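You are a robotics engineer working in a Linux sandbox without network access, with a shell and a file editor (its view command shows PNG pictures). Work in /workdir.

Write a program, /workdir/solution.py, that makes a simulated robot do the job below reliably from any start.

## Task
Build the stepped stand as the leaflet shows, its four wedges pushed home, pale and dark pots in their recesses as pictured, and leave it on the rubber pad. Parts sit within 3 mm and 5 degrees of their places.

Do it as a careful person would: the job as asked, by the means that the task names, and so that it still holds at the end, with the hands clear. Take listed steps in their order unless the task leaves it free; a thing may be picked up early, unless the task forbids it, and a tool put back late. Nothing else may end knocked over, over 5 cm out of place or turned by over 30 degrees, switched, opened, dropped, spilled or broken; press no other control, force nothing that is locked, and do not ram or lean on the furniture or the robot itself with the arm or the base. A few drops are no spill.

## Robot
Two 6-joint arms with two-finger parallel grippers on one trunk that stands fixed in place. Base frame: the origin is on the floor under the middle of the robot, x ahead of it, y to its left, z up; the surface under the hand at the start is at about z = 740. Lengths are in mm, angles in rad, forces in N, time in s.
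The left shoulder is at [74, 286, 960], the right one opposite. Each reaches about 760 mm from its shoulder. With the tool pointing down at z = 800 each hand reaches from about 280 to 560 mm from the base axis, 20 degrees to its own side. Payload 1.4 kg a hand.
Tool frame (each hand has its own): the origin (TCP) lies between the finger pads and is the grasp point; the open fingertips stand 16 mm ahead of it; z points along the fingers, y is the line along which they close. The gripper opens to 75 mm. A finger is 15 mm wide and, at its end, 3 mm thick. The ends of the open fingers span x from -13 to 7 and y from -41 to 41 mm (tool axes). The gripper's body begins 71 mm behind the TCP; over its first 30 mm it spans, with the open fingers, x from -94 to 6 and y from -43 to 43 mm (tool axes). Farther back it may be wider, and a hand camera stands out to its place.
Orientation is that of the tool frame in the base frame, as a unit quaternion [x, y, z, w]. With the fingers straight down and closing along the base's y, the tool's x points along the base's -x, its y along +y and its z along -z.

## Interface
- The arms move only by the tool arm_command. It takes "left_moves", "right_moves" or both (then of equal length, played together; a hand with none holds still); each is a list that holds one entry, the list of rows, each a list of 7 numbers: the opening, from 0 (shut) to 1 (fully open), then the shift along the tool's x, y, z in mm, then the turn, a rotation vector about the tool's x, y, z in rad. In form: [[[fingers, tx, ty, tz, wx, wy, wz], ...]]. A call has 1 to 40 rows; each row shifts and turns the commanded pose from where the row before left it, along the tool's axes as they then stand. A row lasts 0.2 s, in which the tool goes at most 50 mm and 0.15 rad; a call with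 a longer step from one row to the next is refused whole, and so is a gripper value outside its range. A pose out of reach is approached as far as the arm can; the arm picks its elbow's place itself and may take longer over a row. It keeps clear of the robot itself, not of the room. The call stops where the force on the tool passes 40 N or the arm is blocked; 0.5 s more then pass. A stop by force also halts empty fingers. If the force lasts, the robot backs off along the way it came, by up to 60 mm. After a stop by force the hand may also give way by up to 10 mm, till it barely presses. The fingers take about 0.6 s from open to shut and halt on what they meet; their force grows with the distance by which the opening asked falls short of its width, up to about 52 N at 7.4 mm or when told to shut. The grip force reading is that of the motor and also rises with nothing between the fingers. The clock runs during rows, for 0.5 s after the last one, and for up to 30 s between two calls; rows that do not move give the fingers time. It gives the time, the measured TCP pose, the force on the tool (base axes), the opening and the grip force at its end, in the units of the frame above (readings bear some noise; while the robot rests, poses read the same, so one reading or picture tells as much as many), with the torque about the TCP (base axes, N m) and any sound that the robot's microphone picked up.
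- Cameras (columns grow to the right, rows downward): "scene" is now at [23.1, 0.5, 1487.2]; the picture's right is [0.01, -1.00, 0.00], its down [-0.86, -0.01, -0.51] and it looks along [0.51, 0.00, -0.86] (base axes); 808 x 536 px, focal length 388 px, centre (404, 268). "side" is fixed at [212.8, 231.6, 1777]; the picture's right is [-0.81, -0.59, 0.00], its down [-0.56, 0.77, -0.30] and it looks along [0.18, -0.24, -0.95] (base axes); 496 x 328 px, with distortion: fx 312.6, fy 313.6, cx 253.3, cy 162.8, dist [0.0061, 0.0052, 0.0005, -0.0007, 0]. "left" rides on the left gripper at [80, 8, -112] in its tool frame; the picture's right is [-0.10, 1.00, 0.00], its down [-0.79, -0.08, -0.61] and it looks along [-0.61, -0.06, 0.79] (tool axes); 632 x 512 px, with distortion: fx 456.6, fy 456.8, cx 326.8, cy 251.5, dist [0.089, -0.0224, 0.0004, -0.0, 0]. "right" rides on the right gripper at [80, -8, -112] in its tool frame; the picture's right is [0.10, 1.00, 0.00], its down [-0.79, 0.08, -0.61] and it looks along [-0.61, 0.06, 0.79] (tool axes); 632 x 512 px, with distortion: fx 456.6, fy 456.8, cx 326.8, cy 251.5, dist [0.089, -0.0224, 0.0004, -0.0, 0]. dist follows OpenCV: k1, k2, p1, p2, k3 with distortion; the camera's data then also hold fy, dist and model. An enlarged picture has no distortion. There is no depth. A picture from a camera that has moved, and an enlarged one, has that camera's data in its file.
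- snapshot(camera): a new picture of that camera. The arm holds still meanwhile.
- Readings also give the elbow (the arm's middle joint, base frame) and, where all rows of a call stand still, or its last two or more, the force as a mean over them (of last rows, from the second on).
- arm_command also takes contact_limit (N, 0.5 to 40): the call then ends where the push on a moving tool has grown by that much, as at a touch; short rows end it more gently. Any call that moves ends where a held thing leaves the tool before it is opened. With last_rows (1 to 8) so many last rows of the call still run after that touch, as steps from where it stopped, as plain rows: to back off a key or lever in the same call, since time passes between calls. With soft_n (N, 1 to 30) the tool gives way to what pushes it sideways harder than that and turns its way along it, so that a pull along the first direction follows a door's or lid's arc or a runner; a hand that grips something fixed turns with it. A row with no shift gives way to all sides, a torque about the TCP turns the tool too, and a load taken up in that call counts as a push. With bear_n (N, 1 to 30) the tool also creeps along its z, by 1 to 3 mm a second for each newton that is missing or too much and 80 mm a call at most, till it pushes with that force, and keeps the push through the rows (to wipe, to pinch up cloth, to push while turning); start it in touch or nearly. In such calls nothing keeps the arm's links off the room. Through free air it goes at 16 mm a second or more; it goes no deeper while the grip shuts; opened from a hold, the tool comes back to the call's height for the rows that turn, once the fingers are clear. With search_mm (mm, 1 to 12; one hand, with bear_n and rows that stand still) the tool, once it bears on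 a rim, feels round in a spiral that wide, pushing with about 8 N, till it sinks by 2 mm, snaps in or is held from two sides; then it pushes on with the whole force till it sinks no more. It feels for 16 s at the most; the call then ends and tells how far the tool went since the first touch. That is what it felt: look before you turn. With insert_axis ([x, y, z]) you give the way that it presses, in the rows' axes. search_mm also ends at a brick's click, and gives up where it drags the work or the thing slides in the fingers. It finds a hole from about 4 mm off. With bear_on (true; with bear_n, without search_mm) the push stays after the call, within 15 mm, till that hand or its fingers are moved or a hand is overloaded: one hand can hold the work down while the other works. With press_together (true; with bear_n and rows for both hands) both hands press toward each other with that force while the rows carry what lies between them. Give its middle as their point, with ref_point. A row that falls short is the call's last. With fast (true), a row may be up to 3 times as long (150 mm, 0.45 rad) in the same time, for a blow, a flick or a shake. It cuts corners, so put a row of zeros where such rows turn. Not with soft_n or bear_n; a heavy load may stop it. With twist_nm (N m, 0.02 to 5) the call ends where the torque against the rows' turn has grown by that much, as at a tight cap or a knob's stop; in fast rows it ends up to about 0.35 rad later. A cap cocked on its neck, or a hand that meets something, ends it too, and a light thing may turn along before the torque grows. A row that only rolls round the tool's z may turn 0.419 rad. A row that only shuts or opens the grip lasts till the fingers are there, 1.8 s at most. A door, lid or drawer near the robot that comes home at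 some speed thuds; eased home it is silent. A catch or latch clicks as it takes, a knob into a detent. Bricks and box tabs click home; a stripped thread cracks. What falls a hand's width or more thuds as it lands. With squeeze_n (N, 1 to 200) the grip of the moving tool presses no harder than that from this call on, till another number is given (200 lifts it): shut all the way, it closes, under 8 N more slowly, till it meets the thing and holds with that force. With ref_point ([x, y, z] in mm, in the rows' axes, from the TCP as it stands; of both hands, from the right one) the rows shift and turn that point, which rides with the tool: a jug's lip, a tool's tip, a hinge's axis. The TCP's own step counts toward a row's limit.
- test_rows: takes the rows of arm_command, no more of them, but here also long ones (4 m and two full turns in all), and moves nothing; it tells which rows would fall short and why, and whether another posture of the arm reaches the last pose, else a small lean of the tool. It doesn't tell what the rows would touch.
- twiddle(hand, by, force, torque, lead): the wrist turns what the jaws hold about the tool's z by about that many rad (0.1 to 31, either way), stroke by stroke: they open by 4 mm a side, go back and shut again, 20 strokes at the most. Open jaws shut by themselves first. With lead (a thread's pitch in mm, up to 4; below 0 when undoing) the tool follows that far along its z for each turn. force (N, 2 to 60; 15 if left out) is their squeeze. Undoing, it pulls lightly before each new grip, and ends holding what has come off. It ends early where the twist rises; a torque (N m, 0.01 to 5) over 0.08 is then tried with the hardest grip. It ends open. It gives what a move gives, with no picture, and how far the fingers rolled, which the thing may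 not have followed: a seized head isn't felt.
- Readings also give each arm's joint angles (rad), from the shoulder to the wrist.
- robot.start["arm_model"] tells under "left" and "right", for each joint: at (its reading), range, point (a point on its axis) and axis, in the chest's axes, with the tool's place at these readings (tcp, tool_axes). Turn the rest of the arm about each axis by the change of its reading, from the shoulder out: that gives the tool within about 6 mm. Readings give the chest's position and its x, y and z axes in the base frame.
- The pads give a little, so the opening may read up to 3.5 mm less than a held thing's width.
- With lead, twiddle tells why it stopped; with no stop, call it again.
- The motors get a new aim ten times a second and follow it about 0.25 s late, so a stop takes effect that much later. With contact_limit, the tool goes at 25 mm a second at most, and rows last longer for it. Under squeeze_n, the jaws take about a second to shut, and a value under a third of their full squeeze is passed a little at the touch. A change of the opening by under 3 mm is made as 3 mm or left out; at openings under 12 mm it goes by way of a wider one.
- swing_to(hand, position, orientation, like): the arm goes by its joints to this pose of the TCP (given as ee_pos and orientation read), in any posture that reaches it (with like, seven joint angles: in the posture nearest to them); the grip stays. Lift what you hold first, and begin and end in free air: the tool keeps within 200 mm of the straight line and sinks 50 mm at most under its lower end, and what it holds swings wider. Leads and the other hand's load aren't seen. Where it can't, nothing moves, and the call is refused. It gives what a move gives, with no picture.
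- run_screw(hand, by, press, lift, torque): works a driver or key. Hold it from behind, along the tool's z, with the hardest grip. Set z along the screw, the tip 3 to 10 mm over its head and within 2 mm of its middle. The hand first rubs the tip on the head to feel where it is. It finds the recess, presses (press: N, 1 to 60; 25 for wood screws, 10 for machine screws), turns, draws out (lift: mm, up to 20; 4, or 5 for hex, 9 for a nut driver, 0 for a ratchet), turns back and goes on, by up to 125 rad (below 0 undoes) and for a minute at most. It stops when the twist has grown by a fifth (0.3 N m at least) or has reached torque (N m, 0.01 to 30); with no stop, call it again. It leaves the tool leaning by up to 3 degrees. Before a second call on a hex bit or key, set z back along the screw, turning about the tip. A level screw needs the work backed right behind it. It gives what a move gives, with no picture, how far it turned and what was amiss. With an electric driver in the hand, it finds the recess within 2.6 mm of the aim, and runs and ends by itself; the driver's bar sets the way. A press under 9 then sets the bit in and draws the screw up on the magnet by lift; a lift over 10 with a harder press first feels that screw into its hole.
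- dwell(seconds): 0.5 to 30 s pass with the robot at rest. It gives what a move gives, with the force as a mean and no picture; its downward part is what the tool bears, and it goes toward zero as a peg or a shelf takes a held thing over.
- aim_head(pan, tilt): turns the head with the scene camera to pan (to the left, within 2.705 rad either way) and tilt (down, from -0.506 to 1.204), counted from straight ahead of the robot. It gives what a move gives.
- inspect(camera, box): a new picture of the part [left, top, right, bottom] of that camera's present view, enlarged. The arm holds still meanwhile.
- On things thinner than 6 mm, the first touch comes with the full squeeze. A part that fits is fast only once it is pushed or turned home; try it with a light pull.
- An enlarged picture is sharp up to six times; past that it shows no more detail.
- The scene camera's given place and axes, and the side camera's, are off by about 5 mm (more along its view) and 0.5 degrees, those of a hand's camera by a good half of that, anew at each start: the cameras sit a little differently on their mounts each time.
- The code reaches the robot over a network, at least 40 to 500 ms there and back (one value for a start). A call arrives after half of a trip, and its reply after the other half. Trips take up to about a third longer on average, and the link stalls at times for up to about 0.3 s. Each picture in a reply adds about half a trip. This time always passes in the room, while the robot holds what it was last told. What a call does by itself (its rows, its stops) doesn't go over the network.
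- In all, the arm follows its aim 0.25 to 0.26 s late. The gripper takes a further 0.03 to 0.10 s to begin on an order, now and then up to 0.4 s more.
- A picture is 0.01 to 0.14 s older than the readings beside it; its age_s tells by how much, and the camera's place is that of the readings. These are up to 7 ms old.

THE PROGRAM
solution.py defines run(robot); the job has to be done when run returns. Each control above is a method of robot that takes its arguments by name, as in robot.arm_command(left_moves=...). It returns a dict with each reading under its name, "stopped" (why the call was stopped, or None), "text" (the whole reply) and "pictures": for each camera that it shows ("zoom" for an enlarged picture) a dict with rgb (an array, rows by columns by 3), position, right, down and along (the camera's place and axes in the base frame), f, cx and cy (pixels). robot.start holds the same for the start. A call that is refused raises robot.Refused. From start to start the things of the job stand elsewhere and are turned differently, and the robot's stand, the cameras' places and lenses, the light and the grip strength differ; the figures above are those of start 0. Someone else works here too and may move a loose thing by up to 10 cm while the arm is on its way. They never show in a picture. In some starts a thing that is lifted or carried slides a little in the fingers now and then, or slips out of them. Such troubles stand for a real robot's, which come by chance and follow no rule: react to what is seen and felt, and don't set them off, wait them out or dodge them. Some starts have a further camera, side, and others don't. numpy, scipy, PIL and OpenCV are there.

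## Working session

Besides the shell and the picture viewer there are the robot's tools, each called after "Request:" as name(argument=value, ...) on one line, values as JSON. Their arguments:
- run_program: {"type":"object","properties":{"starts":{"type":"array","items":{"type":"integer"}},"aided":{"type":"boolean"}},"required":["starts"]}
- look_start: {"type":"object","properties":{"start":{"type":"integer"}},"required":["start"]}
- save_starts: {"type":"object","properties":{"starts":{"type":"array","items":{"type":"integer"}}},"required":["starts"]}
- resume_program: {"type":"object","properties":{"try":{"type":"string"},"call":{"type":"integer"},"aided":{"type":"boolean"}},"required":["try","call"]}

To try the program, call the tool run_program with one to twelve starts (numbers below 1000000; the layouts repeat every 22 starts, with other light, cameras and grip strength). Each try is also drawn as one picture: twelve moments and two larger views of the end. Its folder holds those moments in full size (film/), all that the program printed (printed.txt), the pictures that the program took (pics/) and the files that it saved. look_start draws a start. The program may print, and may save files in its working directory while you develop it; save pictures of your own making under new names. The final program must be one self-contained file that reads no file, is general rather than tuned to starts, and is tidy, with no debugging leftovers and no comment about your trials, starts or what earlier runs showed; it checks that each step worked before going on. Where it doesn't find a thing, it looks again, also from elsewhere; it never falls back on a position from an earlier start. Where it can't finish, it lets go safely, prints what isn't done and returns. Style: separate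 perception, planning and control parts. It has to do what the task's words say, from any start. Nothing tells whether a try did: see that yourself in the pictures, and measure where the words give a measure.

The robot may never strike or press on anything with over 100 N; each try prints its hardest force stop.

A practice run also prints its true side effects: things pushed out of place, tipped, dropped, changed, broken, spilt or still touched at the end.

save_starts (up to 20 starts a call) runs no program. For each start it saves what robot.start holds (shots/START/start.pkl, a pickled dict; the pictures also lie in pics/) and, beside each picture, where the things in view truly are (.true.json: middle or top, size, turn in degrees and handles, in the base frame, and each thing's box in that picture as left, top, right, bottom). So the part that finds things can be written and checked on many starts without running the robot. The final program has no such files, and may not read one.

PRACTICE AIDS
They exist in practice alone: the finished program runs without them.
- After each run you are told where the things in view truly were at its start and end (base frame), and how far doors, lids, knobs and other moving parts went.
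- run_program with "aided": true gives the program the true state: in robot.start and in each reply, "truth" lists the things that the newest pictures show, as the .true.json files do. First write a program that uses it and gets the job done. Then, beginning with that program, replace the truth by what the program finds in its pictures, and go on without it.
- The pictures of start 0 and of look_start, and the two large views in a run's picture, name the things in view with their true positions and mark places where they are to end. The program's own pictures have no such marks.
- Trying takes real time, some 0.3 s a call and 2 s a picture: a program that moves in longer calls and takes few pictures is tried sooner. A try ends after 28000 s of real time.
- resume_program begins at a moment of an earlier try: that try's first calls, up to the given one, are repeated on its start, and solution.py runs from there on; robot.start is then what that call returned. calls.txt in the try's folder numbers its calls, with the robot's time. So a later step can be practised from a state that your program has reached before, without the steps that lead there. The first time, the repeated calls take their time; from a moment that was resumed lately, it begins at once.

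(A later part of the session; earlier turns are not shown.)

```bash
cd /workdir && cat src/a_geom.py src/b_kin.py src/c_shapes.py
```

```text
import functools
import itertools
import math

import cv2
import numpy as np
from scipy.linalg import block_diag
from scipy.sparse.csgraph import dijkstra
from scipy.spatial import ConvexHull
from scipy.spatial.distance import cdist
from scipy.spatial.transform import Rotation

X, Y, Z = np.eye(3)


def unit(v):
    v = np.asarray(v, float)
    return v / np.linalg.norm(v)


def rot(v):
    """Rotation matrix of a rotation vector."""
    return cv2.Rodrigues(np.asarray(v, float))[0]


def rotvec(R):
    return Rotation.from_matrix(R[:3, :3]).as_rotvec()


def pose(p=(0, 0, 0), R=None):
    T = np.eye(4)
    T[:3, 3] = p
    if R is not None:
        T[:3, :3] = R
    return T


def inv(T):
    R = T[:3, :3].T
    return pose(-R @ T[:3, 3], R)


def apply(T, points):
    return np.asarray(points, float) @ T[:3, :3].T + T[:3, 3]


def shifted(T, d):
    """The pose moved by d in the outer frame."""
    return pose(T[:3, 3] + np.asarray(d, float), T[:3, :3])


def turned(T, w, about):
    """The pose turned by the rotation vector w about a point, both in the outer frame."""
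    R = rot(w)
    return pose(about + R @ (T[:3, 3] - about), R @ T[:3, :3])


def gap(A, B):
    """Shift and turn, in the outer frame, that take pose A to pose B."""
    return B[:3, 3] - A[:3, 3], rotvec(B[:3, :3] @ A[:3, :3].T)


def between(A, B, s):
    d, w = gap(A, B)
    return pose(A[:3, 3] + s * d, rot(s * w) @ A[:3, :3])


def yaw_of(T):
    return math.atan2(T[1, 0], T[0, 0])


def wrap(a, period=2 * math.pi):
    return (a + period / 2) % period - period / 2


class Kinematics:
    """Closed-form kinematics of one arm: a yaw joint, three pitch joints and a two-joint wrist."""

    def __init__(self, model, chest):
        keep = [0, 1, 3, 4, 5, 6]
        self.at = np.array(model["at"])[keep]
        self.limits = np.array(model["range"])[keep]
        self.points = np.array(model["point"])[keep] + chest
        self.axes = np.array([unit(model["axis"][i]) for i in keep])
        u, _, vt = np.linalg.svd(np.array(model["tool_axes"]).T)
        self.home = pose(np.array(model["tcp"]) + chest, u @ vt)
        p, a = self.points, self.axes
        wrist = p[4] + a[4] * ((p[5] - p[4]) @ a[4])
        self.wrist_in_tool = apply(inv(self.home), wrist)
        self.base = p[0]
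        out = np.cross(a[1], Z)
        self.shoulder = np.array([(p[1] - p[0]) @ out, p[1][2]])
        self.lengths = [np.linalg.norm(v) for v in (p[2] - p[1], p[3] - p[2], wrist - p[3])]
        self.bend = math.atan2((p[3] - p[2]) @ out, (p[3] - p[2])[2]) - self.at[1] - self.at[2]
        self.signs = np.sign([a[0][2], a[4] @ out, -a[5] @ self.home[:3, 2]])

    def frames(self, q):
        """The motion of each link from the model's posture to posture q."""
        T, result = np.eye(4), []
        for p, a, angle in zip(self.points, self.axes, np.asarray(q) - self.at):
            R = rot(a * angle)
            T = T @ pose(p - R @ p, R)
            result.append(T)
        return result

    def forward(self, q):
        return self.frames(q)[-1] @ self.home

    def joint_places(self, q):
        return np.array([apply(T, p) for T, p in zip(self.frames(q), self.points)])

    def jacobian(self, q):
        frames = self.frames(q)
        tcp = (frames[-1] @ self.home)[:3, 3]
        axes = np.array([T[:3, :3] @ a for T, a in zip(frames, self.axes)])
        places = np.array([apply(T, p) for T, p in zip(frames, self.points)])
        return np.vstack([np.cross(axes, tcp - places).T, axes.T])

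    def inverse(self, T):
        """Joint angles for a tool pose, or None where it is too far or too near."""
        wrist = apply(T, self.wrist_in_tool)
        dx, dy = wrist[:2] - self.base[:2]
        heading = math.atan2(dy, dx)
        out = np.array([math.cos(heading), math.sin(heading), 0.0])
        side = np.array([-out[1], out[0], 0.0])
        z = T[:3, 2]
        pitch = math.atan2(z @ out, z[2]) % (2 * math.pi)
        upper, fore, drop = self.lengths
        r = math.hypot(dx, dy) - self.shoulder[0] - drop * math.sin(pitch)
        h = wrist[2] - self.shoulder[1] - drop * math.cos(pitch)
        c = (r * r + h * h - upper ** 2 - fore ** 2) / (2 * upper * fore)
        if abs(c) >= 1:
            return None
        elbow = math.acos(c)
        q2 = math.atan2(r, h) - math.atan2(fore * math.sin(elbow), upper + fore * c)
        q3 = elbow - self.bend
        swing = math.asin(max(-1.0, min(1.0, z @ side)))
        back = math.cos(pitch) * out - math.sin(pitch) * Z
        roll = math.atan2(np.cross(back, T[:3, 0]) @ z, back @ T[:3, 0])
        return np.array([self.signs[0] * heading, q2, q3, pitch - q2 - q3,
                         math.pi / 2 + self.signs[1] * swing, -self.signs[2] * roll])

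    def slack(self, q):
        """How far, in rad, a posture keeps from the joints' ends; below 0 if there is none."""
        if q is None:
            return -1.0
        straight = 0.5 * (q[2] + self.bend - 0.15)
        return float(min((q - self.limits[:, 0]).min(), (self.limits[:, 1] - q).min(), straight))


def skew(v):
    return np.cross(np.eye(3), v)


class Calibration:
    """What lies between an arm's readings and its true tool pose, learnt from what the hand's camera sees.

    The state holds a shift and a turn of the base, the joints' offsets, a shift of the tool, and a local rest that
    fades as the arm moves on."""

    BACKLASH = 0.002
    LOCAL = np.array([0.7] * 3 + [0.0028] * 3)

    def __init__(self, kinematics, usual):
        self.kin = kinematics
        self.state = np.zeros(21)
        self.state[7] = 0.008
        spreads = np.r_[5.0, 5.0, 3.0, 0.006, 0.006, 0.01, 0.009, 0.012, 0.016, 0.035, 0.03, 0.045, [2.0] * 3, self.LOCAL]
        mix = np.eye(21)
        mix[:3, 8:12] = -kinematics.jacobian(usual)[:3, 2:]
        self.doubt = (mix * spreads ** 2) @ mix.T
        self.play = 0.0
        self.q = self.read = None

    def follow(self, q, read):
        """Takes in a new reading."""
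        if self.q is not None:
            self.play = float(np.clip(self.play - (q[0] - self.q[0]), -self.BACKLASH, self.BACKLASH))
            d, w = gap(self.read, read)
            way = np.linalg.norm(d) / 80 + np.linalg.norm(w) / 0.4
            fade = np.r_[np.ones(15), [math.exp(-way - 0.1) if way else 1.0] * 6]
            self.state *= fade
            self.doubt *= np.outer(fade, fade)
            self.doubt[15:, 15:] += np.diag((1 - fade[15:] ** 2) * self.LOCAL ** 2)
        self.q, self.read = q, read

    def _parts(self):
        x, base = self.state, self.kin.base
        offsets = x[6:12] + np.eye(6)[0] * self.play
        return shifted(turned(np.eye(4), x[3:6], base), x[:3]), offsets, pose(x[12:15] + x[15:18], rot(x[18:]))

    def true_pose(self):
        base, offsets, tool = self._parts()
        return base @ self.kin.forward(self.q + offsets) @ inv(self.kin.forward(self.q)) @ self.read @ tool

    def posture_for(self, T):
        """The joint readings at which the tool truly has this pose, or None."""
        base, offsets, tool = self._parts()
        q = self.kin.inverse(inv(base) @ T @ inv(tool))
        return None if q is None else q - offsets

    def _sensitivity(self):
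        back = block_diag(*[self.read[:3, :3].T] * 2)
        base = np.block([[np.eye(3), -skew(self.read[:3, 3] - self.kin.base)], [np.zeros((3, 3)), np.eye(3)]])
        return np.hstack([back @ base, back @ self.kin.jacobian(self.q), np.eye(6)[:, :3], np.eye(6)])

    def tool_doubt(self):
        A = self._sensitivity()
        return A @ self.doubt @ A.T

    def learn(self, seen, doubt):
        """Takes in where a fit, begun from true_pose and tool_doubt, has put the tool, and its remaining doubt."""
        A, before = self._sensitivity(), self.tool_doubt()
        gain = self.doubt @ A.T @ np.linalg.inv(before)
        for _ in range(2):
            error = inv(self.true_pose()) @ seen
            self.state += gain @ np.r_[error[:3, 3], rotvec(error)]
        self.doubt -= gain @ (before - doubt) @ gain.T


# ---------------------------------------------------------------- the kit and the robot as solids

FACES = np.array([(0, 3, 2, 1), (4, 5, 6, 7), (0, 1, 5, 4), (1, 2, 6, 5), (2, 3, 7, 6), (3, 0, 4, 7)])
RIDGES = [(i, (i + 1) % 4) for i in range(4)] + [(4 + i, 4 + (i + 1) % 4) for i in range(4)] \
    + [(i, i + 4) for i in range(4)]
RED_WOOD, WOOD, GREY, DARK, GREEN = 2, 1, 0, -0.01, -1


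def prism(quad, axis, low, high):
    """A four-cornered outline drawn out along an axis."""
    return np.array([np.insert(np.asarray(c, float), axis, level) for level in (low, high) for c in quad])


def block(x, y, z):
    return prism([(x[0], y[0]), (x[1], y[0]), (x[1], y[1]), (x[0], y[1])], 2, *z)


def loft(*levels):
    """Solids between rectangles (x range, y range, z) stacked along z."""
    rings = [block(x, y, (z, z))[:4] for x, y, z in levels]
    return [np.vstack(pair) for pair in zip(rings, rings[1:])]


def mirrored(solids, axis):
    flip = np.where(np.arange(3) == axis, -1.0, 1.0)
    return list(solids) + [s * flip for s in solids]


def planes_of(solids):
    quads = solids[:, FACES]
    normals = np.cross(quads[:, :, 2] - quads[:, :, 0], quads[:, :, 3] - quads[:, :, 1])
    normals /= np.linalg.norm(normals, axis=-1, keepdims=True)
    middles = quads.mean(2)
    normals *= np.sign(((middles - solids.mean(1)[:, None]) * normals).sum(-1))[..., None]
    return normals, (normals * middles).sum(-1)


class Shape:
    """A union of convex six-sided solids."""

    def __init__(self, solids, tint=WOOD, spacing=4.0, hull=None, folds=1):
        self.solids = np.array(solids, float)
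        self.symmetries = [pose(R=rot(Z * 2 * math.pi * k / folds)) for k in range(folds)]
        self.normals, self.offsets = planes_of(self.solids)
        self.tint, self.spacing = tint, spacing
        corners = self.solids.reshape(-1, 3)
        self.low, self.high = corners.min(0), corners.max(0)
        self.middle = (self.low + self.high) / 2
        self.corners = block(*zip(self.low, self.high))
        self.hull = hull or self

    def heft(self):
        """The weight in N, if it is of light wood, and where that acts."""
        volumes = np.array([ConvexHull(solid).volume for solid in self.solids])
        return 5e-6 * volumes.sum(), volumes @ self.solids.mean(1) / volumes.sum()

    def distance(self, points):
        """A lower bound of the distance from the shape; below 0 inside."""
        heights = points @ self.normals.reshape(-1, 3).T - self.offsets.ravel()
        return heights.reshape(len(points), -1, 6).max(2).min(1)

    def pierce(self, origin, rays):
        """How far along each ray it first meets the shape, and the normal there."""
        slope = (rays @ self.normals.reshape(-1, 3).T).reshape(len(rays), -1, 6)
        slope = np.where(np.abs(slope) < 1e-9, 1e-9, slope)
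        t = (self.offsets - self.normals @ origin) / slope
        entries = np.where(slope < 0, t, -np.inf)
        entry, leave = entries.max(2), np.where(slope > 0, t, np.inf).min(2)
        entry = np.where((entry <= leave) & (entry > 0), entry, np.inf)
        rows, solid = np.arange(len(rays)), entry.argmin(1)
        return entry[rows, solid], self.normals[solid, entries[rows, solid].argmax(1)]

    def _ridge_points(self, spacing, ends):
        points, tangents = [], []
        for solid in self.solids:
            for i, j in RIDGES:
                run = solid[j] - solid[i]
                n = max(1, round(np.linalg.norm(run) / spacing))
                s = np.linspace(0, 1, n + 1) if ends else (np.arange(n) + 0.5) / n
                points.append(solid[i] + s[:, None] * run)
                tangents.append(np.tile(unit(run), (len(s), 1)))
        return np.vstack(points), np.vstack(tangents)

    def edges(self):
        """Points on the creases of the surface, with the creases' directions."""
        points, tangents = self._ridge_points(self.spacing, ends=False)
        u = np.cross(tangents, (0.37, 0.59, 0.72))
        u /= np.linalg.norm(u, axis=1, keepdims=True)
        v = np.cross(tangents, u)
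        inside = np.mean([self.distance(points + 0.1 * (math.cos(a) * u + math.sin(a) * v)) < 1e-6
                          for a in np.linspace(0, 2 * math.pi, 24, endpoint=False)], axis=0)
        crease = np.flatnonzero((np.abs(inside - 0.5) > 0.1) & (inside < 0.9))
        _, first = np.unique(np.round(points[crease], 1), axis=0, return_index=True)
        return points[crease[first]], tangents[crease[first]]

    def outline(self):
        """Points along all ridges, for clearance tests."""
        points, _ = self._ridge_points(9.0, ends=True)
        _, first = np.unique(np.round(points / 3), axis=0, return_index=True)
        return points[first]


TABLE_Z, PAD_Z = 740.0, 744.0
BOARD_Y = 86.0
STEP_X, STEP_Z = (-74.5, -12.5, 49.5), (58.0, 90.0, 122.0)
MORTISE_X, MORTISE_Z = (-64.5, 59.5), 28.0
POST_X, SLOT_Z = 93.0, 183.0
TENON_END = 124.0
RECESS_Y, RECESS_Z = 40.0, 6.0
NOTCH_DEPTH = 10.0
PALE_SIDE = (1, -1, 1)
WEDGE_TAPER, WEDGE_HOME, SLOT_END = 5.7, 18.5, 107.7


def board_shape():
    def slab(x, z):
        return block(x, (-6, 6), z)

    a, b = MORTISE_X
    low, high = MORTISE_Z - 7, MORTISE_Z + 7.3
    solids = [slab((-105.5, 105.5), (0, low)), slab((-105.5, 105.5), (high, STEP_Z[0]))]
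    solids += [slab(x, (low, high)) for x in ((-105.5, a - 10.8), (a + 10.8, b - 10.8), (b + 10.8, 105.5))]
    solids += [slab((STEP_X[i] - 31, 105.5), STEP_Z[i - 1:i + 1]) for i in (1, 2)]
    for x, z in zip(STEP_X, STEP_Z):
        solids += loft(*(((x - half, x + half), (-6, 6), z + up) for half, up in ((10, 0), (10, 8), (8, 10))))
    solids += [slab((80.5, 105.5), (STEP_Z[2], SLOT_Z))]
    prong = loft(*(((half, 12.5), (-6, 6), z) for half, z in ((3.8, SLOT_Z), (3.8, 202), (5.2, 205))))
    solids += [s + (POST_X, 0, 0) for s in mirrored(prong, 0)]
    return Shape(solids)


def stretcher_shape():
    z = (-6, 6)
    end = [block((-10, 10), (80, 91), z), block((-10, 10), (SLOT_END, 121), z),
           prism([(-10, 121), (10, 121), (7, TENON_END), (-7, TENON_END)], 2, *z)]
    end += mirrored([block((4.2, 10), (91, SLOT_END), z)], 0)
    return Shape([block((-16, 16), (-80, 80), z)] + mirrored(end, 1), spacing=3.0, folds=2)


def shelf_shape():
    x, z = (-29, 29), (0, 10)
    half = [block(x, (60, BOARD_Y - 6.8), z), block(x, (BOARD_Y + 6.8, 108), z), block((-20, 20), (20, 60), (0, RECESS_Z))]
    half += mirrored([block((20, 29), (20, 60), z), block((10.8, 29), (BOARD_Y - 6.8, BOARD_Y + 6.8), z)], 0)
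    return Shape([block(x, (-20, 20), z)] + mirrored(half, 1), folds=2)


def sign_shape():
    x, z = (-3, 3), (0, NOTCH_DEPTH)
    return Shape([block(x, (-108, 108), (NOTCH_DEPTH, 45.3)), block(x, (7 - BOARD_Y, BOARD_Y - 7), z)]
                 + mirrored([block(x, (BOARD_Y + 7, 108), z)], 1), GREEN)


def pot_shape():
    def half(z):
        return 18 + 6 * z / 55

    def panel(low, high):
        """A piece of one wall between two levels (y range, z)."""
        return loft(*(((half(z) - 4, half(z)), y, z) for y, z in (low, high)))

    rim = 50.0
    wall = panel(((-half(0), half(0)), 0), ((-half(rim), half(rim)), rim))
    wall += mirrored(panel(((half(rim) - 10, half(rim)), rim), ((half(55) - 4, half(55)), 55)), 1)
    solids = [s @ rot(Z * k * math.pi / 2).T for k in range(4) for s in wall]
    solids.append(block((-17, 17), (-17, 17), (0, 4)))
    return Shape(solids, spacing=3.0, hull=Shape(loft(*(((-half(z), half(z)),) * 2 + (z,) for z in (0, 55)))), folds=4)


BOARD, STRETCHER, SHELF, SIGN, POT = board_shape(), stretcher_shape(), shelf_shape(), sign_shape(), pot_shape()
WEDGE = Shape(loft(((-6, 6), (-3.5, 3.5), 0), ((-10, 10), (-3.5, 3.5), 40)), RED_WOOD, 1.5, folds=2)
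PAD = Shape([block((-125, 125), (-135, 135), (-4, 0))], GREY, spacing=5.0)
TABLE = Shape([block((-170, 520), (-450, 1200), (-40, -4))], GREEN)
RACK = Shape([block((-80, 80.5), y, (0, z)) for y, z in (((-44, 44), 5), ((-44, -32.8), 20), ((-19.2, 19.2), 20), ((32.8, 44), 20))])
WEDGE_HOLDER = Shape([block((-18, 18), (-66, 66), (0, 18))])
SIGN_HOLDER = Shape([block((-16, 16), (-50, 50), (0, 5))] + mirrored([block((3.8, 16), (-50, 50), (0, 16.7))], 0))
LEAFLET = Shape([prism([(0, 0), (3, 0), (146, 268), (143, 268)], 1, -210, 210)], GREY, spacing=8.0)


def finger_shape(side):
    levels = ((-7.2, 2.4, 16), (-9.9, 3.2, 13), (-18.2, 4.8, 4), (-24.5, 6.3, -6), (-31.3, 10, -18), (-47.3, 19.4, -40),
              (-97, 30, -59), (-97, 30, -70))
    shape = Shape(np.array(loft(*(((back, 5), (0.48, outer), z) for back, outer, z in levels))) * (1, side, 1), DARK, 1.0)
    points, tangents = shape.edges
    shape.edges = points[points[:, 2] > -30], tangents[points[:, 2] > -30]
    return shape


def palm_shape(side):
    """The gripper's body with its motor and the camera on its stalk."""
    lens = block((-12, 12), (-12, 12), (-32, 2)) @ rot(Y * -0.655).T + (80, 8 * side, -112)
    return Shape([block((-97, 6), (-45, 45), (-92, -60)), block((-75, -13), (-31, 31), (-200, -92)),
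                  block((-13, 80), (-14, 14), (-134, -118)), lens], GREY)


def link_solids(kinematics):
    """The upper arm, the forearm and the wrist link, each with its pose in the model's posture."""
    joints = [*kinematics.points[1:4], apply(kinematics.home, kinematics.wrist_in_tool)]
    widths = (((-36, 36), (-36, 36), 42), ((-95, 36), (-40, 36), 39), ((-72, 36), (-72, 32), 36))
    solids = []
    for a, b, (near, far, half) in zip(joints, joints[1:], widths):
        side, along = kinematics.axes[1], unit(b - a)
        shape = Shape(loft((near, (-half, half), -36), (far, (2 - half, half - 2), np.linalg.norm(b - a) + 33)), GREY)
        solids.append((shape, pose(a, np.array([np.cross(side, along), side, along]).T)))
    return solids


FINGERS = finger_shape(1), finger_shape(-1)
```

```bash
cd /workdir && cat src/d_vision.py src/e_find.py
```

```text
# ---------------------------------------------------------------- perception: fitting solids to pictures

def spread(shift, turn):
    """Covariance of a pose from standard deviations in mm and degrees along its own axes."""
    return np.diag(np.concatenate([np.broadcast_to(shift, 3), np.radians(np.broadcast_to(turn, 3))]).astype(float) ** 2)


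class Body:
    """A rigid thing. Its pose is held relative to what carries it. Two covariances along its own axes tell how well
    that pose is known (doubt) and how far it goes off if the thing is disturbed (surprise)."""

    surprise = np.zeros((6, 6))

    def __init__(self, name, shape, local, parent=None, doubt=None):
        self.name, self.shape, self.local, self.parent = name, shape, local, parent
        self.doubt = spread(0.1, 0.02) if doubt is None else doubt

    @property
    def T(self):
        return self.local if self.parent is None else self.parent.T @ self.local

    @T.setter
    def T(self, T):
        self.local = T if self.parent is None else inv(self.parent.T) @ T

    def attach(self, parent):
        T, self.parent = self.T, parent
        self.T = T

    def chain(self):
        return [self] + (self.parent.chain() if self.parent else [])

    def at(self, point):
        return apply(self.T, point)


class View:
    """One picture with its lens; the camera is a body."""

    def __init__(self, picture, camera):
        self.camera = camera
        self.rgb = np.asarray(picture["rgb"])
        self.size = np.array(self.rgb.shape[1::-1])
        self.focal = np.array([picture["f"], picture.get("fy", picture["f"])], float)
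        self.centre = np.array([picture["cx"], picture["cy"]], float) - 0.5
        self.dist = np.array(picture.get("dist", np.zeros(5)), float)
        self.tones = np.log(cv2.GaussianBlur(self.rgb.astype(np.float32), (0, 0), 0.9) + 12)

    def project(self, points):
        """Pixels of points in the room, and their depths."""
        q = apply(inv(self.camera.T), points)
        depth = np.maximum(q[..., 2], 1e-3)
        x, y = np.clip(q[..., 0] / depth, -2, 2), np.clip(q[..., 1] / depth, -2, 2)
        k1, k2, p1, p2, k3 = self.dist
        r2 = np.minimum(x * x + y * y, 1.5)
        gain = 1 + r2 * (k1 + r2 * (k2 + r2 * k3))
        bent = np.stack([x * gain + 2 * p1 * x * y + p2 * (r2 + 2 * x * x),
                         y * gain + 2 * p2 * x * y + p1 * (r2 + 2 * y * y)], -1)
        return bent * self.focal + self.centre, q[..., 2]

    def shows(self, points, margin=4):
        pixels, depth = self.project(points)
        return (depth > 20) & (pixels > margin).all(-1) & (pixels < self.size - 1 - margin).all(-1)

    def sample(self, image, pixels):
        pixels = pixels.astype(np.float32)
        return cv2.remap(image, pixels[..., 0], pixels[..., 1], cv2.INTER_LINEAR, borderMode=cv2.BORDER_REPLICATE)


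def first_hits(origin, targets, bodies):
    """For rays through the targets: the distance to the first body met, its index and the normal there."""
    rays = targets - origin
    rays /= np.linalg.norm(rays, axis=1, keepdims=True)
    nearest, which, normals = np.full(len(rays), np.inf), np.full(len(rays), -1), np.zeros_like(rays)
    for index, body in enumerate(bodies):
        T, shape = body.T, body.shape
        start, local = apply(inv(T), origin), rays @ T[:3, :3]
        with np.errstate(divide="ignore", invalid="ignore"):
            a, b = (shape.low - start) / local, (shape.high - start) / local
        entry, leave = np.minimum(a, b).max(1), np.maximum(a, b).min(1)
        near = np.flatnonzero((entry <= leave) & (leave > 0) & (entry < nearest))
        if len(near):
            t, n = shape.pierce(start, local[near])
            closer = t < nearest[near]
            near = near[closer]
            nearest[near], which[near], normals[near] = t[closer], index, n[closer] @ T[:3, :3].T
    return nearest, which, normals


class Trace:
    """The creases of one body that one view should show, and the edges that the picture has across them."""

    def __init__(self, view, body, room, screens):
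        self.view, self.body = view, body
        local, tangents = body.shape.edges
        T, eye = body.T, view.camera.T[:3, 3]
        points, tangents = apply(T, local), tangents @ T[:3, :3].T
        keep = np.flatnonzero(view.shows(points, margin=6))
        if len(keep):
            reach = np.linalg.norm(points[keep] - eye, axis=1)
            keep = keep[first_hits(eye, points[keep], room + screens)[0] > reach - 0.5]
        points, tangents = points[keep], tangents[keep]
        sight = points - eye
        reach = np.linalg.norm(sight, axis=1, keepdims=True)
        across = np.cross(sight / reach, tangents)
        lie = np.linalg.norm(across, axis=1, keepdims=True)
        pixel = across / np.maximum(lie, 1e-6) * reach / view.focal[0]
        good = lie[:, 0] > 0.15
        self.warmer = self.brighter = self.telling = np.zeros(0)
        if len(keep):
            sides = [first_hits(eye, points + k * pixel, room) for k in (-2.8, -0.3, 0.3, 2.8)]
            for (_, b0, n0), (_, b1, n1) in (sides[:2], sides[2:]):
                good &= (b0 == b1) & (np.linalg.norm(n0 - n1, axis=1) < 0.3)
            (d0, b0, n0), (d1, b1, n1) = sides[1:3]
            tints = np.array([b.shape.tint for b in room] + [np.nan])
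            contrast = np.nan_to_num(np.sign(tints[b1] - tints[b0]))
            self.warmer = contrast * (np.minimum(tints[b0], tints[b1]) < WOOD)
            self.telling = np.where(contrast == 0, 0.3, 1.0)
            rise = n1[:, 2] - n0[:, 2]
            self.brighter = np.where((tints[b0] == tints[b1]) & (np.abs(rise) > 0.5), np.sign(rise), 0)
            if body.shape.tint == DARK:
                self.brighter = np.where(tints[b0] == DARK, 1, 0) - (tints[b1] == DARK)
                good &= self.brighter != 0
            good &= (tints[b0] != tints[b1]) | (np.linalg.norm(n0 - n1, axis=1) > 0.4)
        self.local = local[keep][good]
        self.warmer, self.brighter, self.telling = self.warmer[good], self.brighter[good], self.telling[good]
        points, tangents, pixel = points[good], tangents[good], pixel[good]
        self.start = view.project(points)[0]
        along = view.project(points + 0.1 * tangents)[0] - self.start
        self.along = along / np.linalg.norm(along, axis=1, keepdims=True)
        self.normal = self.along[:, ::-1] * (1, -1)
        self.normal *= np.sign(((view.project(points + pixel)[0] - self.start) * self.normal).sum(1))[:, None]

    def __len__(self):
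        return len(self.local)

    def linearise(self, free):
        """Each point's present offset along its normal, and how that changes with the free bodies' poses."""
        points = self.body.at(self.local)
        pixels = self.view.project(points)[0]
        pull = np.stack([((self.view.project(points + 0.05 * e)[0] - pixels) * self.normal).sum(1)
                         for e in np.eye(3)], 1) / 0.05
        J = np.zeros((len(points), 6 * len(free)))
        for i, body in enumerate(free):
            sign = (body in self.body.chain()) - (body in self.view.camera.chain())
            if sign:
                T = body.T
                J[:, 6 * i:6 * i + 6] = sign * np.hstack([pull @ T[:3, :3], np.cross(points - T[:3, 3], pull) @ T[:3, :3]])
        return ((pixels - self.start) * self.normal).sum(1), J

    def scan(self, radius):
        """Edge strength (0 to 1) along each normal, kept at its peaks only, and the peaks' exact places."""
        steps = np.arange(-radius - 2, radius + 3)
        line = self.start[:, None] + steps[None, :, None] * self.normal[:, None]
        tones = np.mean([self.view.sample(self.view.tones, line + k * self.along[:, None]) for k in (-2, 0, 2)], 0)
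        slope = (tones[:, 2:] - tones[:, :-2]) / 2
        light, warmth = slope.mean(2), slope[..., 0] - 0.7 * slope[..., 1] - 0.3 * slope[..., 2]
        size = np.sqrt(light ** 2 + 4 * warmth ** 2)
        before, here, after = size[:, :-2], size[:, 1:-1], size[:, 2:]
        peak = (here >= before) & (here > after)
        place = steps[2:-2] + np.where(peak, 0.5 * (before - after) / np.minimum(before - 2 * here + after, -1e-9), 0)
        wrong = (warmth[:, 1:-1] * self.warmer[:, None] < -0.002) | (light[:, 1:-1] * self.brighter[:, None] < 0)
        strength = here ** 2 / (here ** 2 + 0.03 ** 2)
        return np.where(peak, strength * np.where(wrong, 0.25, 1.0), 0), place


class Fit:
    """Moves the free bodies, within their doubts, until the creases of the seen ones lie on the pictures' edges."""

    def __init__(self, views, seen, free, room, screens=()):
        self.views, self.seen, self.free = views, seen, free
        self.room, self.screens = list(room), list(screens)
        self.origins = [b.local.copy() for b in free]
        self.prior = block_diag(*(b.doubt for b in free))
        self.state = np.zeros(6 * len(free))
        self.posterior = self.prior
        self.traces = []

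    def _set(self, state):
        self.state = state
        for body, origin, d in zip(self.free, self.origins, state.reshape(-1, 6)):
            body.local = origin @ pose(d[:3], rot(d[3:]))

    def _gather(self, radius=None):
        traces = (Trace(v, b, self.room, self.screens) for v in self.views for b in self.seen)
        self.traces = [t for t in traces if len(t) >= 4]
        if not self.traces:
            return False
        self.J = np.vstack([t.linearise(self.free)[1] for t in self.traces])
        self.unsure = np.sqrt(((self.J @ self.prior) * self.J).sum(1))
        self.radius = radius or int(np.clip(3 * np.percentile(self.unsure, 90) + 4, 6, 90))
        self.strength, self.place = (np.vstack(a) for a in zip(*(t.scan(self.radius) for t in self.traces)))
        self.share = np.concatenate([np.full(len(t), min(1.0, math.sqrt(40 / len(t)))) for t in self.traces])
        return True

    def _match(self, offset, width):
        """The best edge near each point: how far off it is and how much it counts."""
        miss = self.place - offset[:, None]
        vote = self.strength * np.exp(-0.5 * (miss / width) ** 2)
        rows, best = np.arange(len(miss)), vote.argmax(1)
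        return miss[rows, best], vote[rows, best]

    def _descend(self, step, widths):
        stiffness = np.linalg.inv(self.prior)
        for width in widths:
            miss, vote = self._match(self.J @ step, width)
            weighted = self.J.T * (vote * self.share / max(0.8, 0.7 * width) ** 2)
            posterior = np.linalg.inv(weighted @ self.J + stiffness)
            step = step + posterior @ (weighted @ miss - stiffness @ (self.state + step))
        total = self.state + step
        score = self._match(self.J @ step, 1.2)[1] @ self.share - 0.5 * total @ stiffness @ total
        return score, step, posterior

    def _guesses(self, count):
        """The most promising of many random poses drawn from the prior."""
        rng = np.random.default_rng(0)
        rows = rng.permutation(len(self.J))[:400]
        J, root = self.J[rows], np.linalg.cholesky(self.prior)
        scale = max(1.5, 0.22 * np.median(self.unsure))
        draws = rng.standard_normal((count, len(root))) * rng.uniform(0.5, 1.4, (count, 1))
        for shrink in (1.0, 0.5):
            width = max(1.5, scale * shrink)
            span = np.arange(-self.radius, self.radius + 1)
            soft = np.max([np.roll(self.strength[rows], k, 1) * math.exp(-0.5 * (k / width) ** 2)
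                           for k in range(-int(2 * width), int(2 * width) + 1)], 0)
            soft -= soft.mean(1, keepdims=True)
            columns = np.rint(draws @ (J @ root).T).astype(int) + self.radius
            gain = soft[np.arange(len(rows)), np.clip(columns, 0, len(span) - 1)] * ((columns >= 0) & (columns < len(span)))
            order = np.argsort(0.5 * (draws ** 2).sum(1) - gain @ self.share[rows])
            best = draws[order[:12]]
            draws = np.vstack([best, np.repeat(best, count // 24, 0)
                               + 0.22 * rng.standard_normal((count // 24 * 12, len(root)))])
        return best[:8] @ root.T, width

    def solve(self):
        if not self._gather():
            return self
        starts, width = [np.zeros_like(self.state)], 2.0
        if np.percentile(self.unsure, 80) > 2:
            guesses, width = self._guesses(3000)
            starts += list(guesses)
        widths = list(np.geomspace(1.5 * width, 1.2, 7))
        self._set(self.state + max((self._descend(s, widths) for s in starts), key=lambda r: r[0])[1])
        for widths in ((2.0, 1.6, 1.3, 1.0, 1.0), (1.2, 1.0, 0.9, 0.9)):
            if self._gather(radius=6):
                _, step, self.posterior = self._descend(np.zeros_like(self.state), widths)
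                self._set(self.state + step)
                self.votes = self._match(self.J @ step, 1.2)[1]
        return self

    def support(self, body=None, view=None):
        """How many crease points were in sight, and their mean edge strength; those between like colours count less."""
        weights = [(body in [None] + t.body.chain() and view in (None, t.view)) * t.telling for t in self.traces]
        weights = np.concatenate(weights + [[]])
        count = np.count_nonzero(weights)
        return count, float(self.votes @ weights / weights.sum()) if count else 0.0

    def keep(self):
        for i, body in enumerate(self.free):
            body.doubt = self.posterior[6 * i:6 * i + 6, 6 * i:6 * i + 6] + spread(0.03, 0.01)

    def undo(self):
        self.found = self.state
        self._set(np.zeros_like(self.state))

    def redo(self):
        self._set(self.found)


# ---------------------------------------------------------------- perception: searching the table for a shape

class Overhead:
    """The edges that some views show, laid onto level planes over a rectangle of the table."""

    STEP = 1.5

    def __init__(self, views, low, high):
        self.views, self.low = views, np.asarray(low, float)
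        xs, ys = (np.arange(a, b, self.STEP) for a, b in zip(low, high))
        self.cells = np.stack(np.meshgrid(xs, ys, indexing="ij"), -1)
        self.fields = {}

    def field(self, z):
        """Edge strength as a complex number whose angle is twice the direction across the edge."""
        if z not in self.fields:
            points = np.dstack([self.cells, np.full(self.cells.shape[:2], float(z))])
            field, finest = np.zeros(points.shape[:2], np.complex64), np.zeros(points.shape[:2])
            for view in self.views:
                pixels, depth = view.project(points)
                detail = np.where(view.shows(points, margin=8), view.focal[0] / np.maximum(depth, 1), 0)
                blur = max(0.3, 0.4 * self.STEP * detail.max())
                tones = view.sample(cv2.GaussianBlur(view.tones, (0, 0), blur), pixels)
                dx, dy = np.gradient(tones, axis=(0, 1))
                slope = dx + 1j * dy
                twice = slope.mean(2) ** 2 + 4 * (slope @ (1, -0.7, -0.3)) ** 2
                field = np.where(detail > finest, twice / (np.abs(twice) + 0.06 ** 2), field)
                finest = np.maximum(detail, finest)
            self.fields[z] = field.astype(np.complex64)
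        return self.fields[z]

    def candidates(self, shape, rest, turns, count, apart):
        """The likeliest poses of a shape that rests like this, over the given turns about the vertical."""
        points, tangents = shape.edges
        points, tangents = apply(rest, points), tangents @ rest[:3, :3].T
        eye = np.array([0, 0, 1e5])
        depth = first_hits(eye, points, [Body("", shape, rest)])[0]
        keep = (np.abs(tangents[:, 2]) < 0.3) & (depth > eye[2] - points[:, 2] - 1.5)
        keep = np.random.default_rng(0).permutation(np.flatnonzero(keep))[:160]
        points, weights = points[keep], tangents[keep, 1] ** 2 - tangents[keep, 0] ** 2
        levels = np.rint(points[:, 2] / 2).astype(int) * 2
        rim = int(np.linalg.norm(points[:, :2], axis=1).max() / self.STEP) + 2
        rows, columns = self.cells.shape[:2]
        best, best_turn = np.full((rows, columns), -1.0, np.float32), np.zeros((rows, columns))
        for turn in turns:
            offsets = np.rint((points @ rot(Z * turn).T)[:, :2] / self.STEP).astype(int) + rim
            score = np.zeros((rows, columns), np.float32)
            for z in np.unique(levels):
                along = np.pad((self.field(z) * np.complex64(np.exp(-2j * turn))).real, rim)
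                for (i, j), weight in zip(offsets[levels == z], weights[levels == z]):
                    (np.add if weight > 0 else np.subtract)(score, along[i:i + rows, j:j + columns], out=score)
            best_turn[score > best] = turn
            best = np.maximum(best, score)
        found = []
        for _ in range(count):
            at = np.unravel_index(best.argmax(), best.shape)
            found.append((float(best[at]) / len(points), pose((*self.cells[at], 0), rot(Z * best_turn[at])) @ rest))
            best[np.linalg.norm(self.cells - self.cells[at], axis=-1) < apart] = -1
        return found
```

```bash
cd /workdir && cat src/f_eyes.py src/g_plan.py
```

```text
# ---------------------------------------------------------------- perception: the room as the cameras show it

class Trouble(Exception):
    """A step did not work out."""


ON_TABLE = spread((2.5, 2.5, 0.02), (0.02, 0.02, 2.0))
FIXED = spread(0.05, 0.01)


def camera_pose(picture):
    u, _, vt = np.linalg.svd(np.array([picture["right"], picture["down"], picture["along"]], float).T)
    return pose(picture["position"], u @ vt)


def corners_of(bodies):
    return np.vstack([b.at(b.shape.corners) for b in bodies])


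class World:
    """The bodies that have been seen, and the fences round what is only to be kept clear of."""

    def __init__(self):
        self.fixtures, self.parts, self.fences = [], [], []
        self.pad = None

    def things(self):
        return self.fixtures + self.parts

    def of(self, shape):
        return [b for b in self.things() if b.shape is shape]

    def set_pad(self, T):
        self.pad = Body("pad", PAD, T, doubt=FIXED)
        self.fixtures = [self.pad, Body("table", TABLE, np.eye(4), self.pad)]
        self.fences = [Body("fence", Shape([solid]), np.eye(4), self.pad) for solid in (
            block((-400, 520), (-480, -443), (-40, 700)), block((510, 550), (-450, 700), (-40, 700)),
            block((-170, 520), (395, 560), (-40, 40)), block((-170, 520), (550, 700), (-40, 220)))]
        self.fences.append(Body("trunk", Shape([block((-80, 150), (-405, 405), (600, 893))]), np.eye(4)))


class Eyes:
    """Takes pictures, finds the parts in them and keeps their poses up to date."""

    def __init__(self, rig, world):
        self.rig, self.world = rig, world
        self.head = self.wide = None

    def face(self, point):
        """Turns the head to a place on the table."""
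        self.rig.call("aim_head", pan=math.atan2(point[1], point[0]), tilt=1.04)
        picture = self.rig.picture("scene")
        self.head = Body("head", None, camera_pose(picture), doubt=spread((5, 5, 8), 0.5))
        self.wide = View(picture, self.head)

    def scene_view(self, points):
        """The scene camera's picture, enlarged round some points."""
        pixels = self.wide.project(points)[0]
        low, high = pixels.min(0) - 4, pixels.max(0) + 4
        half = max(((high - low) / self.wide.size).max(), 1 / 6) * self.wide.size / 2
        half = np.minimum(half, self.wide.size / 2)
        middle = np.clip((low + high) / 2, half, self.wide.size - half)
        return View(self.rig.picture("scene", [int(v) for v in (*(middle - half), *(middle + half))]), self.head)

    def hand_view(self, arm):
        return View(self.rig.picture(arm.side), arm.camera)

    def tiles(self, low, high):
        """Enlarged views that cover a rectangle of the table."""
        xs, ys = (np.linspace(a, b, 1 + math.ceil((b - a) / size)) for a, b, size in zip(low, high, (280, 400)))
        return [self.scene_view(block(x, y, (TABLE_Z, TABLE_Z + 60))) for x in zip(xs, xs[1:]) for y in zip(ys, ys[1:])]

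    def fit(self, views, seen, free):
        room = self.world.things() + [b for b in seen if b not in self.world.things() and b.shape.tint != DARK]
        fingers = [f for arm in self.rig.arms for f in arm.fingers]
        screens = [b for arm in self.rig.arms for b in arm.links + [arm.tool]]
        return Fit(views, seen, free, room + fingers, screens).solve()

    def wary_fit(self, views, seen, free):
        """A fit that takes the bodies to be undisturbed, unless one that doesn't explains the pictures clearly better."""
        doubts, fits = [b.doubt for b in free], []
        for share in (0.005, 1.0):
            for body, doubt in zip(free, doubts):
                body.doubt = doubt + share * body.surprise
            fits.append(self.fit(views, seen, free))
            fits[-1].undo()
        for body, doubt in zip(free, doubts):
            body.doubt = doubt
        calm, wide = (np.array([strength * (count >= 10) for count, strength in map(fit.support, [None, *free])]) for fit in fits)
        best = fits[int((wide - calm).max() > 0.12 and (wide - calm).sum() > 0.1)]
        best.redo()
        return best

    @staticmethod
    def confirms(fit, body, least=0.5):
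        count, strength = fit.support(body)
        return count >= (12 if body.shape is WEDGE else 25) and strength >= least

    def search(self, views, low, high, name, shape, rest, turns, count=1, doubt=ON_TABLE, least=0.5):
        """Up to so many new bodies of one shape in a rectangle of the table."""
        found = []
        apart = max(15, 0.6 * np.ptp(apply(rest, shape.corners), axis=0)[:2].min())
        for score, T in Overhead(views, low, high).candidates(shape, rest, np.radians(turns), count + 4, apart):
            body = Body(name, shape, T, doubt=doubt)
            if len(found) == count or score < 0.25:
                break
            if any(overlap(body, other) > 5 for other in self.world.parts + found):
                continue
            fit = self.fit(views, [body], [body])
            if self.confirms(fit, body, least):
                fit.keep()
                found.append(body)
        return found

    def calibrate_head(self, views):
        """Sets the scene camera's pose by the pad and the parts that lie or stand about it."""
        parts = self.world.parts
        for _ in range(2):
            self.head.doubt = spread((5, 5, 8), 0.5)
            for part in parts:
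                part.doubt = ON_TABLE
            self.fit(views, [self.world.pad] + parts, [self.head] + parts).keep()

    def calibrate_hand(self, arm, pictures):
        """Sets a hand camera's pose by its own fingers, seen at several openings."""
        camera = Body("camera", None, arm.camera.local, doubt=arm.camera.doubt)
        for picture, opening in pictures:
            fingers = [Body("finger", shape, T) for shape, T in finger_poses(opening)]
            fit = Fit([View(picture, camera)], fingers, [camera], fingers).solve()
            if fit.support()[1] < 0.5:
                fit.undo()
            else:
                fit.keep()
                camera.doubt = 2 * camera.doubt
        arm.camera.local = camera.local

    def look(self, arm, free=(), need=None, scene=None):
        """Measures the hand and some bodies against all that the hand's camera sees, and the scene camera round the
        given points. Tells whether the bodies needed were there; if not, nothing is changed."""
        views = [self.hand_view(arm)] + ([] if scene is None else [self.scene_view(scene)])
        near = [b for b in self.world.things() if b.shape is not TABLE and b.shape is not LEAFLET
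                and np.linalg.norm(b.at(b.shape.middle) - arm.tool.T[:3, 3]) < 330]
        arm.tool.doubt = arm.calibration.tool_doubt()
        fit = self.wary_fit(views, near, [arm.tool, *free])
        count, strength = fit.support(view=views[0])
        good = count >= 60 and strength >= 0.5 and all(self.confirms(fit, b) for b in (free if need is None else need))
        if good:
            fit.keep()
            seen = arm.tool.T
            arm.calibration.learn(seen, arm.tool.doubt)
        else:
            fit.undo()
        arm.refresh()
        return good

    def check(self, bodies, need=None):
        """Measures some bodies with the scene camera alone; tells whether they were there."""
        fit = self.wary_fit([self.scene_view(corners_of(bodies))], bodies, bodies)
        good = all(self.confirms(fit, b) for b in (bodies if need is None else need))
        if good:
            fit.keep()
        else:
            fit.undo()
        return good

    def misses(self, view, body):
        """Whether a view has a clear sight of a body's place and doesn't show it there."""
        doubt, body.doubt = body.doubt, 0.5 * ON_TABLE
        fit = self.fit([view], [body], [body])
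        fit.undo()
        body.doubt = doubt
        return fit.support(body)[0] >= 25 and not self.confirms(fit, body)

    def shade(self, view, body):
        """How light a body looks in a view."""
        inside = np.random.default_rng(0).uniform(0.8 * body.shape.low, 0.8 * body.shape.high, (300, 3))
        points, room = body.at(inside), self.world.things() + [b for arm in self.rig.arms for b in arm.bodies()]
        points = points[first_hits(view.camera.T[:3, 3], points, room)[1] == room.index(body)]
        return float(np.median(view.sample(view.tones, view.project(points)[0][None]).mean(-1)))


# ---------------------------------------------------------------- planning: clearance, grasps and routes

def hand_pose(point, front, lean=0.0, tip=0.0):
    """The tool at a point, its camera behind it as seen along the level direction front. Its fingers lean to the
    front by lean and, across that, to the left by tip (degrees)."""
    front = unit(front)
    level = np.array([-front, np.cross(Z, front), -Z]).T
    return pose(point, rot(front * math.radians(tip)) @ level @ rot(Y * -math.radians(lean)))


def finger_poses(opening):
    return [(shape, pose(Y * side * opening / 2)) for shape, side in zip(FINGERS, (1, -1))]


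def separation(a, b, b_in_a, enough):
    """The distance between two shapes, or enough if it is more."""
    for solid, points in ((a, apply(b_in_a, b.outline)), (b, apply(inv(b_in_a), a.outline))):
        points = points[((points > solid.low - enough) & (points < solid.high + enough)).all(1)]
        if len(points):
            enough = min(enough, solid.distance(points).min())
    return enough


def overlap(a, b):
    return -separation(a.shape.hull, b.shape.hull, inv(a.T) @ b.T, 0.0)


class Obstacles:
    """Some bodies, as they stand now, to keep clear of."""

    def __init__(self, bodies):
        self.solids = [(b.shape, inv(b.T)) for b in bodies]
        corners = np.array([b.at(b.shape.corners) for b in bodies]).reshape(-1, 8, 3)
        self.low, self.high = corners.min(1), corners.max(1)

    def clearance(self, solids, enough):
        """The least distance from some solids (shape, pose, extra berth), or enough if it is more."""
        for shape, T, berth in solids:
            corners, reach = apply(T, shape.corners), enough + berth
            near = ((self.low < corners.max(0) + reach) & (self.high > corners.min(0) - reach)).all(1)
            for i in np.flatnonzero(near):
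                other, back = self.solids[i]
                enough = separation(other, shape.hull, back @ T, enough + berth) - berth
                if enough <= 0:
                    return enough
        return enough


class Planner:
    """Judges poses of one arm, with what it holds, against all else in the room."""

    SLACK = 0.04

    def __init__(self, arm, world, others, ignore=(), opening=None):
        self.arm = arm
        self.opening = max(arm.opening, arm.order) if opening is None else opening
        self.load = [(b.shape, inv(arm.tool.T) @ b.T) for b in world.parts if arm.tool in b.chain() and b not in ignore]
        bodies = world.things() + world.fences + [b for other in others for b in other.bodies()]
        self.obstacles = Obstacles([b for b in bodies if b not in ignore and arm.tool not in b.chain()])

    def clearance(self, T, enough):
        """How far the arm keeps from everything with the tool at this pose; below 0 if it can't be there."""
        if self.arm.slack(T) < self.SLACK:
            return -99.0
        solids = self.arm.solids(T, self.opening) + [(shape, T @ local, 0) for shape, local in self.load]
        return self.obstacles.clearance(solids, enough)

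    def ease(self, poses):
        """From 0, if the tool can't take one of the poses, to 30, if all leave ample room and joint travel."""
        slack, room = min([0.25, *map(self.arm.slack, poses)]), 5.0
        for T in poses:
            room = self.clearance(T, room) if slack >= 0.06 and room > 0.5 else 0.0
        return 60 * slack + 3 * room if room > 0.5 else 0.0

    def _passable(self, A, B, margin):
        d, w = gap(A, B)
        n = 2 + int(np.linalg.norm(d) / 12 + np.linalg.norm(w) / 0.07)
        for s in sorted(np.arange(1, n) / n, key=lambda s: abs(s - 0.5)):
            T = between(A, B, s)
            if self.clearance(T, margin(T)) < margin(T) - 0.01:
                return False
        return True

    def _waypoints(self, A, B, count):
        rng = np.random.default_rng(count)
        points = [shifted(T, Z * up) for T in (A, B) for up in (25, 50, 90, 140, 200)]
        qa, qb = self.arm.posture(A), self.arm.posture(B)
        for _ in range(count):
            s = np.clip(rng.uniform(-0.25, 1.25), 0, 1)
            R = rot(Y * -rng.uniform(0, 0.5) * (rng.random() < 0.3)) @ self.arm.kin.forward(qa + s * (qb - qa))[:3, :3]
            p = between(A, B, s)[:3, 3] + rng.normal(0, 0.3 * count ** 0.5 * 15, 3) * (1, 1, 0) + Z * rng.uniform(0, 240)
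            points.append(pose(p, R))
        return points

    def route(self, B, room=12.0):
        """Waypoints of a short free way from where the tool is to a pose."""
        A = self.arm.tool.T
        if self.arm.slack(B) < 0:
            raise Trouble("a place is out of reach")
        ends = [(T[:3, 3], min(room, self.clearance(T, room)) - 1.5) for T in (A, B)]

        def margin(T):
            return min(room, *(have + 0.12 * np.linalg.norm(T[:3, 3] - p) for p, have in ends))

        if self._passable(A, B, margin):
            return [B]
        for count in (60, 250):
            nodes = [A, B] + [T for T in self._waypoints(A, B, count) if self.clearance(T, margin(T)) >= margin(T) - 0.01]
            places, turns = np.array([T[:3, 3] for T in nodes]), np.array([T[:3, :3].ravel() for T in nodes])
            cost = 25 + cdist(places, places) + 50 * cdist(turns, turns)
            free = set()
            for _ in range(6 * count):
                distance, before = dijkstra(cost, indices=1, return_predecessors=True)
                if not np.isfinite(distance[0]):
                    break
                path = [0]
                while path[-1] != 1:
                    path.append(before[path[-1]])
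                for i, j in zip(path, path[1:]):
                    if (i, j) not in free and not self._passable(nodes[i], nodes[j], margin):
                        cost[i, j] = cost[j, i] = np.inf
                        break
                    free.add((i, j))
                else:
                    return [nodes[i] for i in path[1:]]
        if room > 6:
            return self.route(B, room / 2)
        raise Trouble("no free way for the %s arm" % self.arm.side)
```

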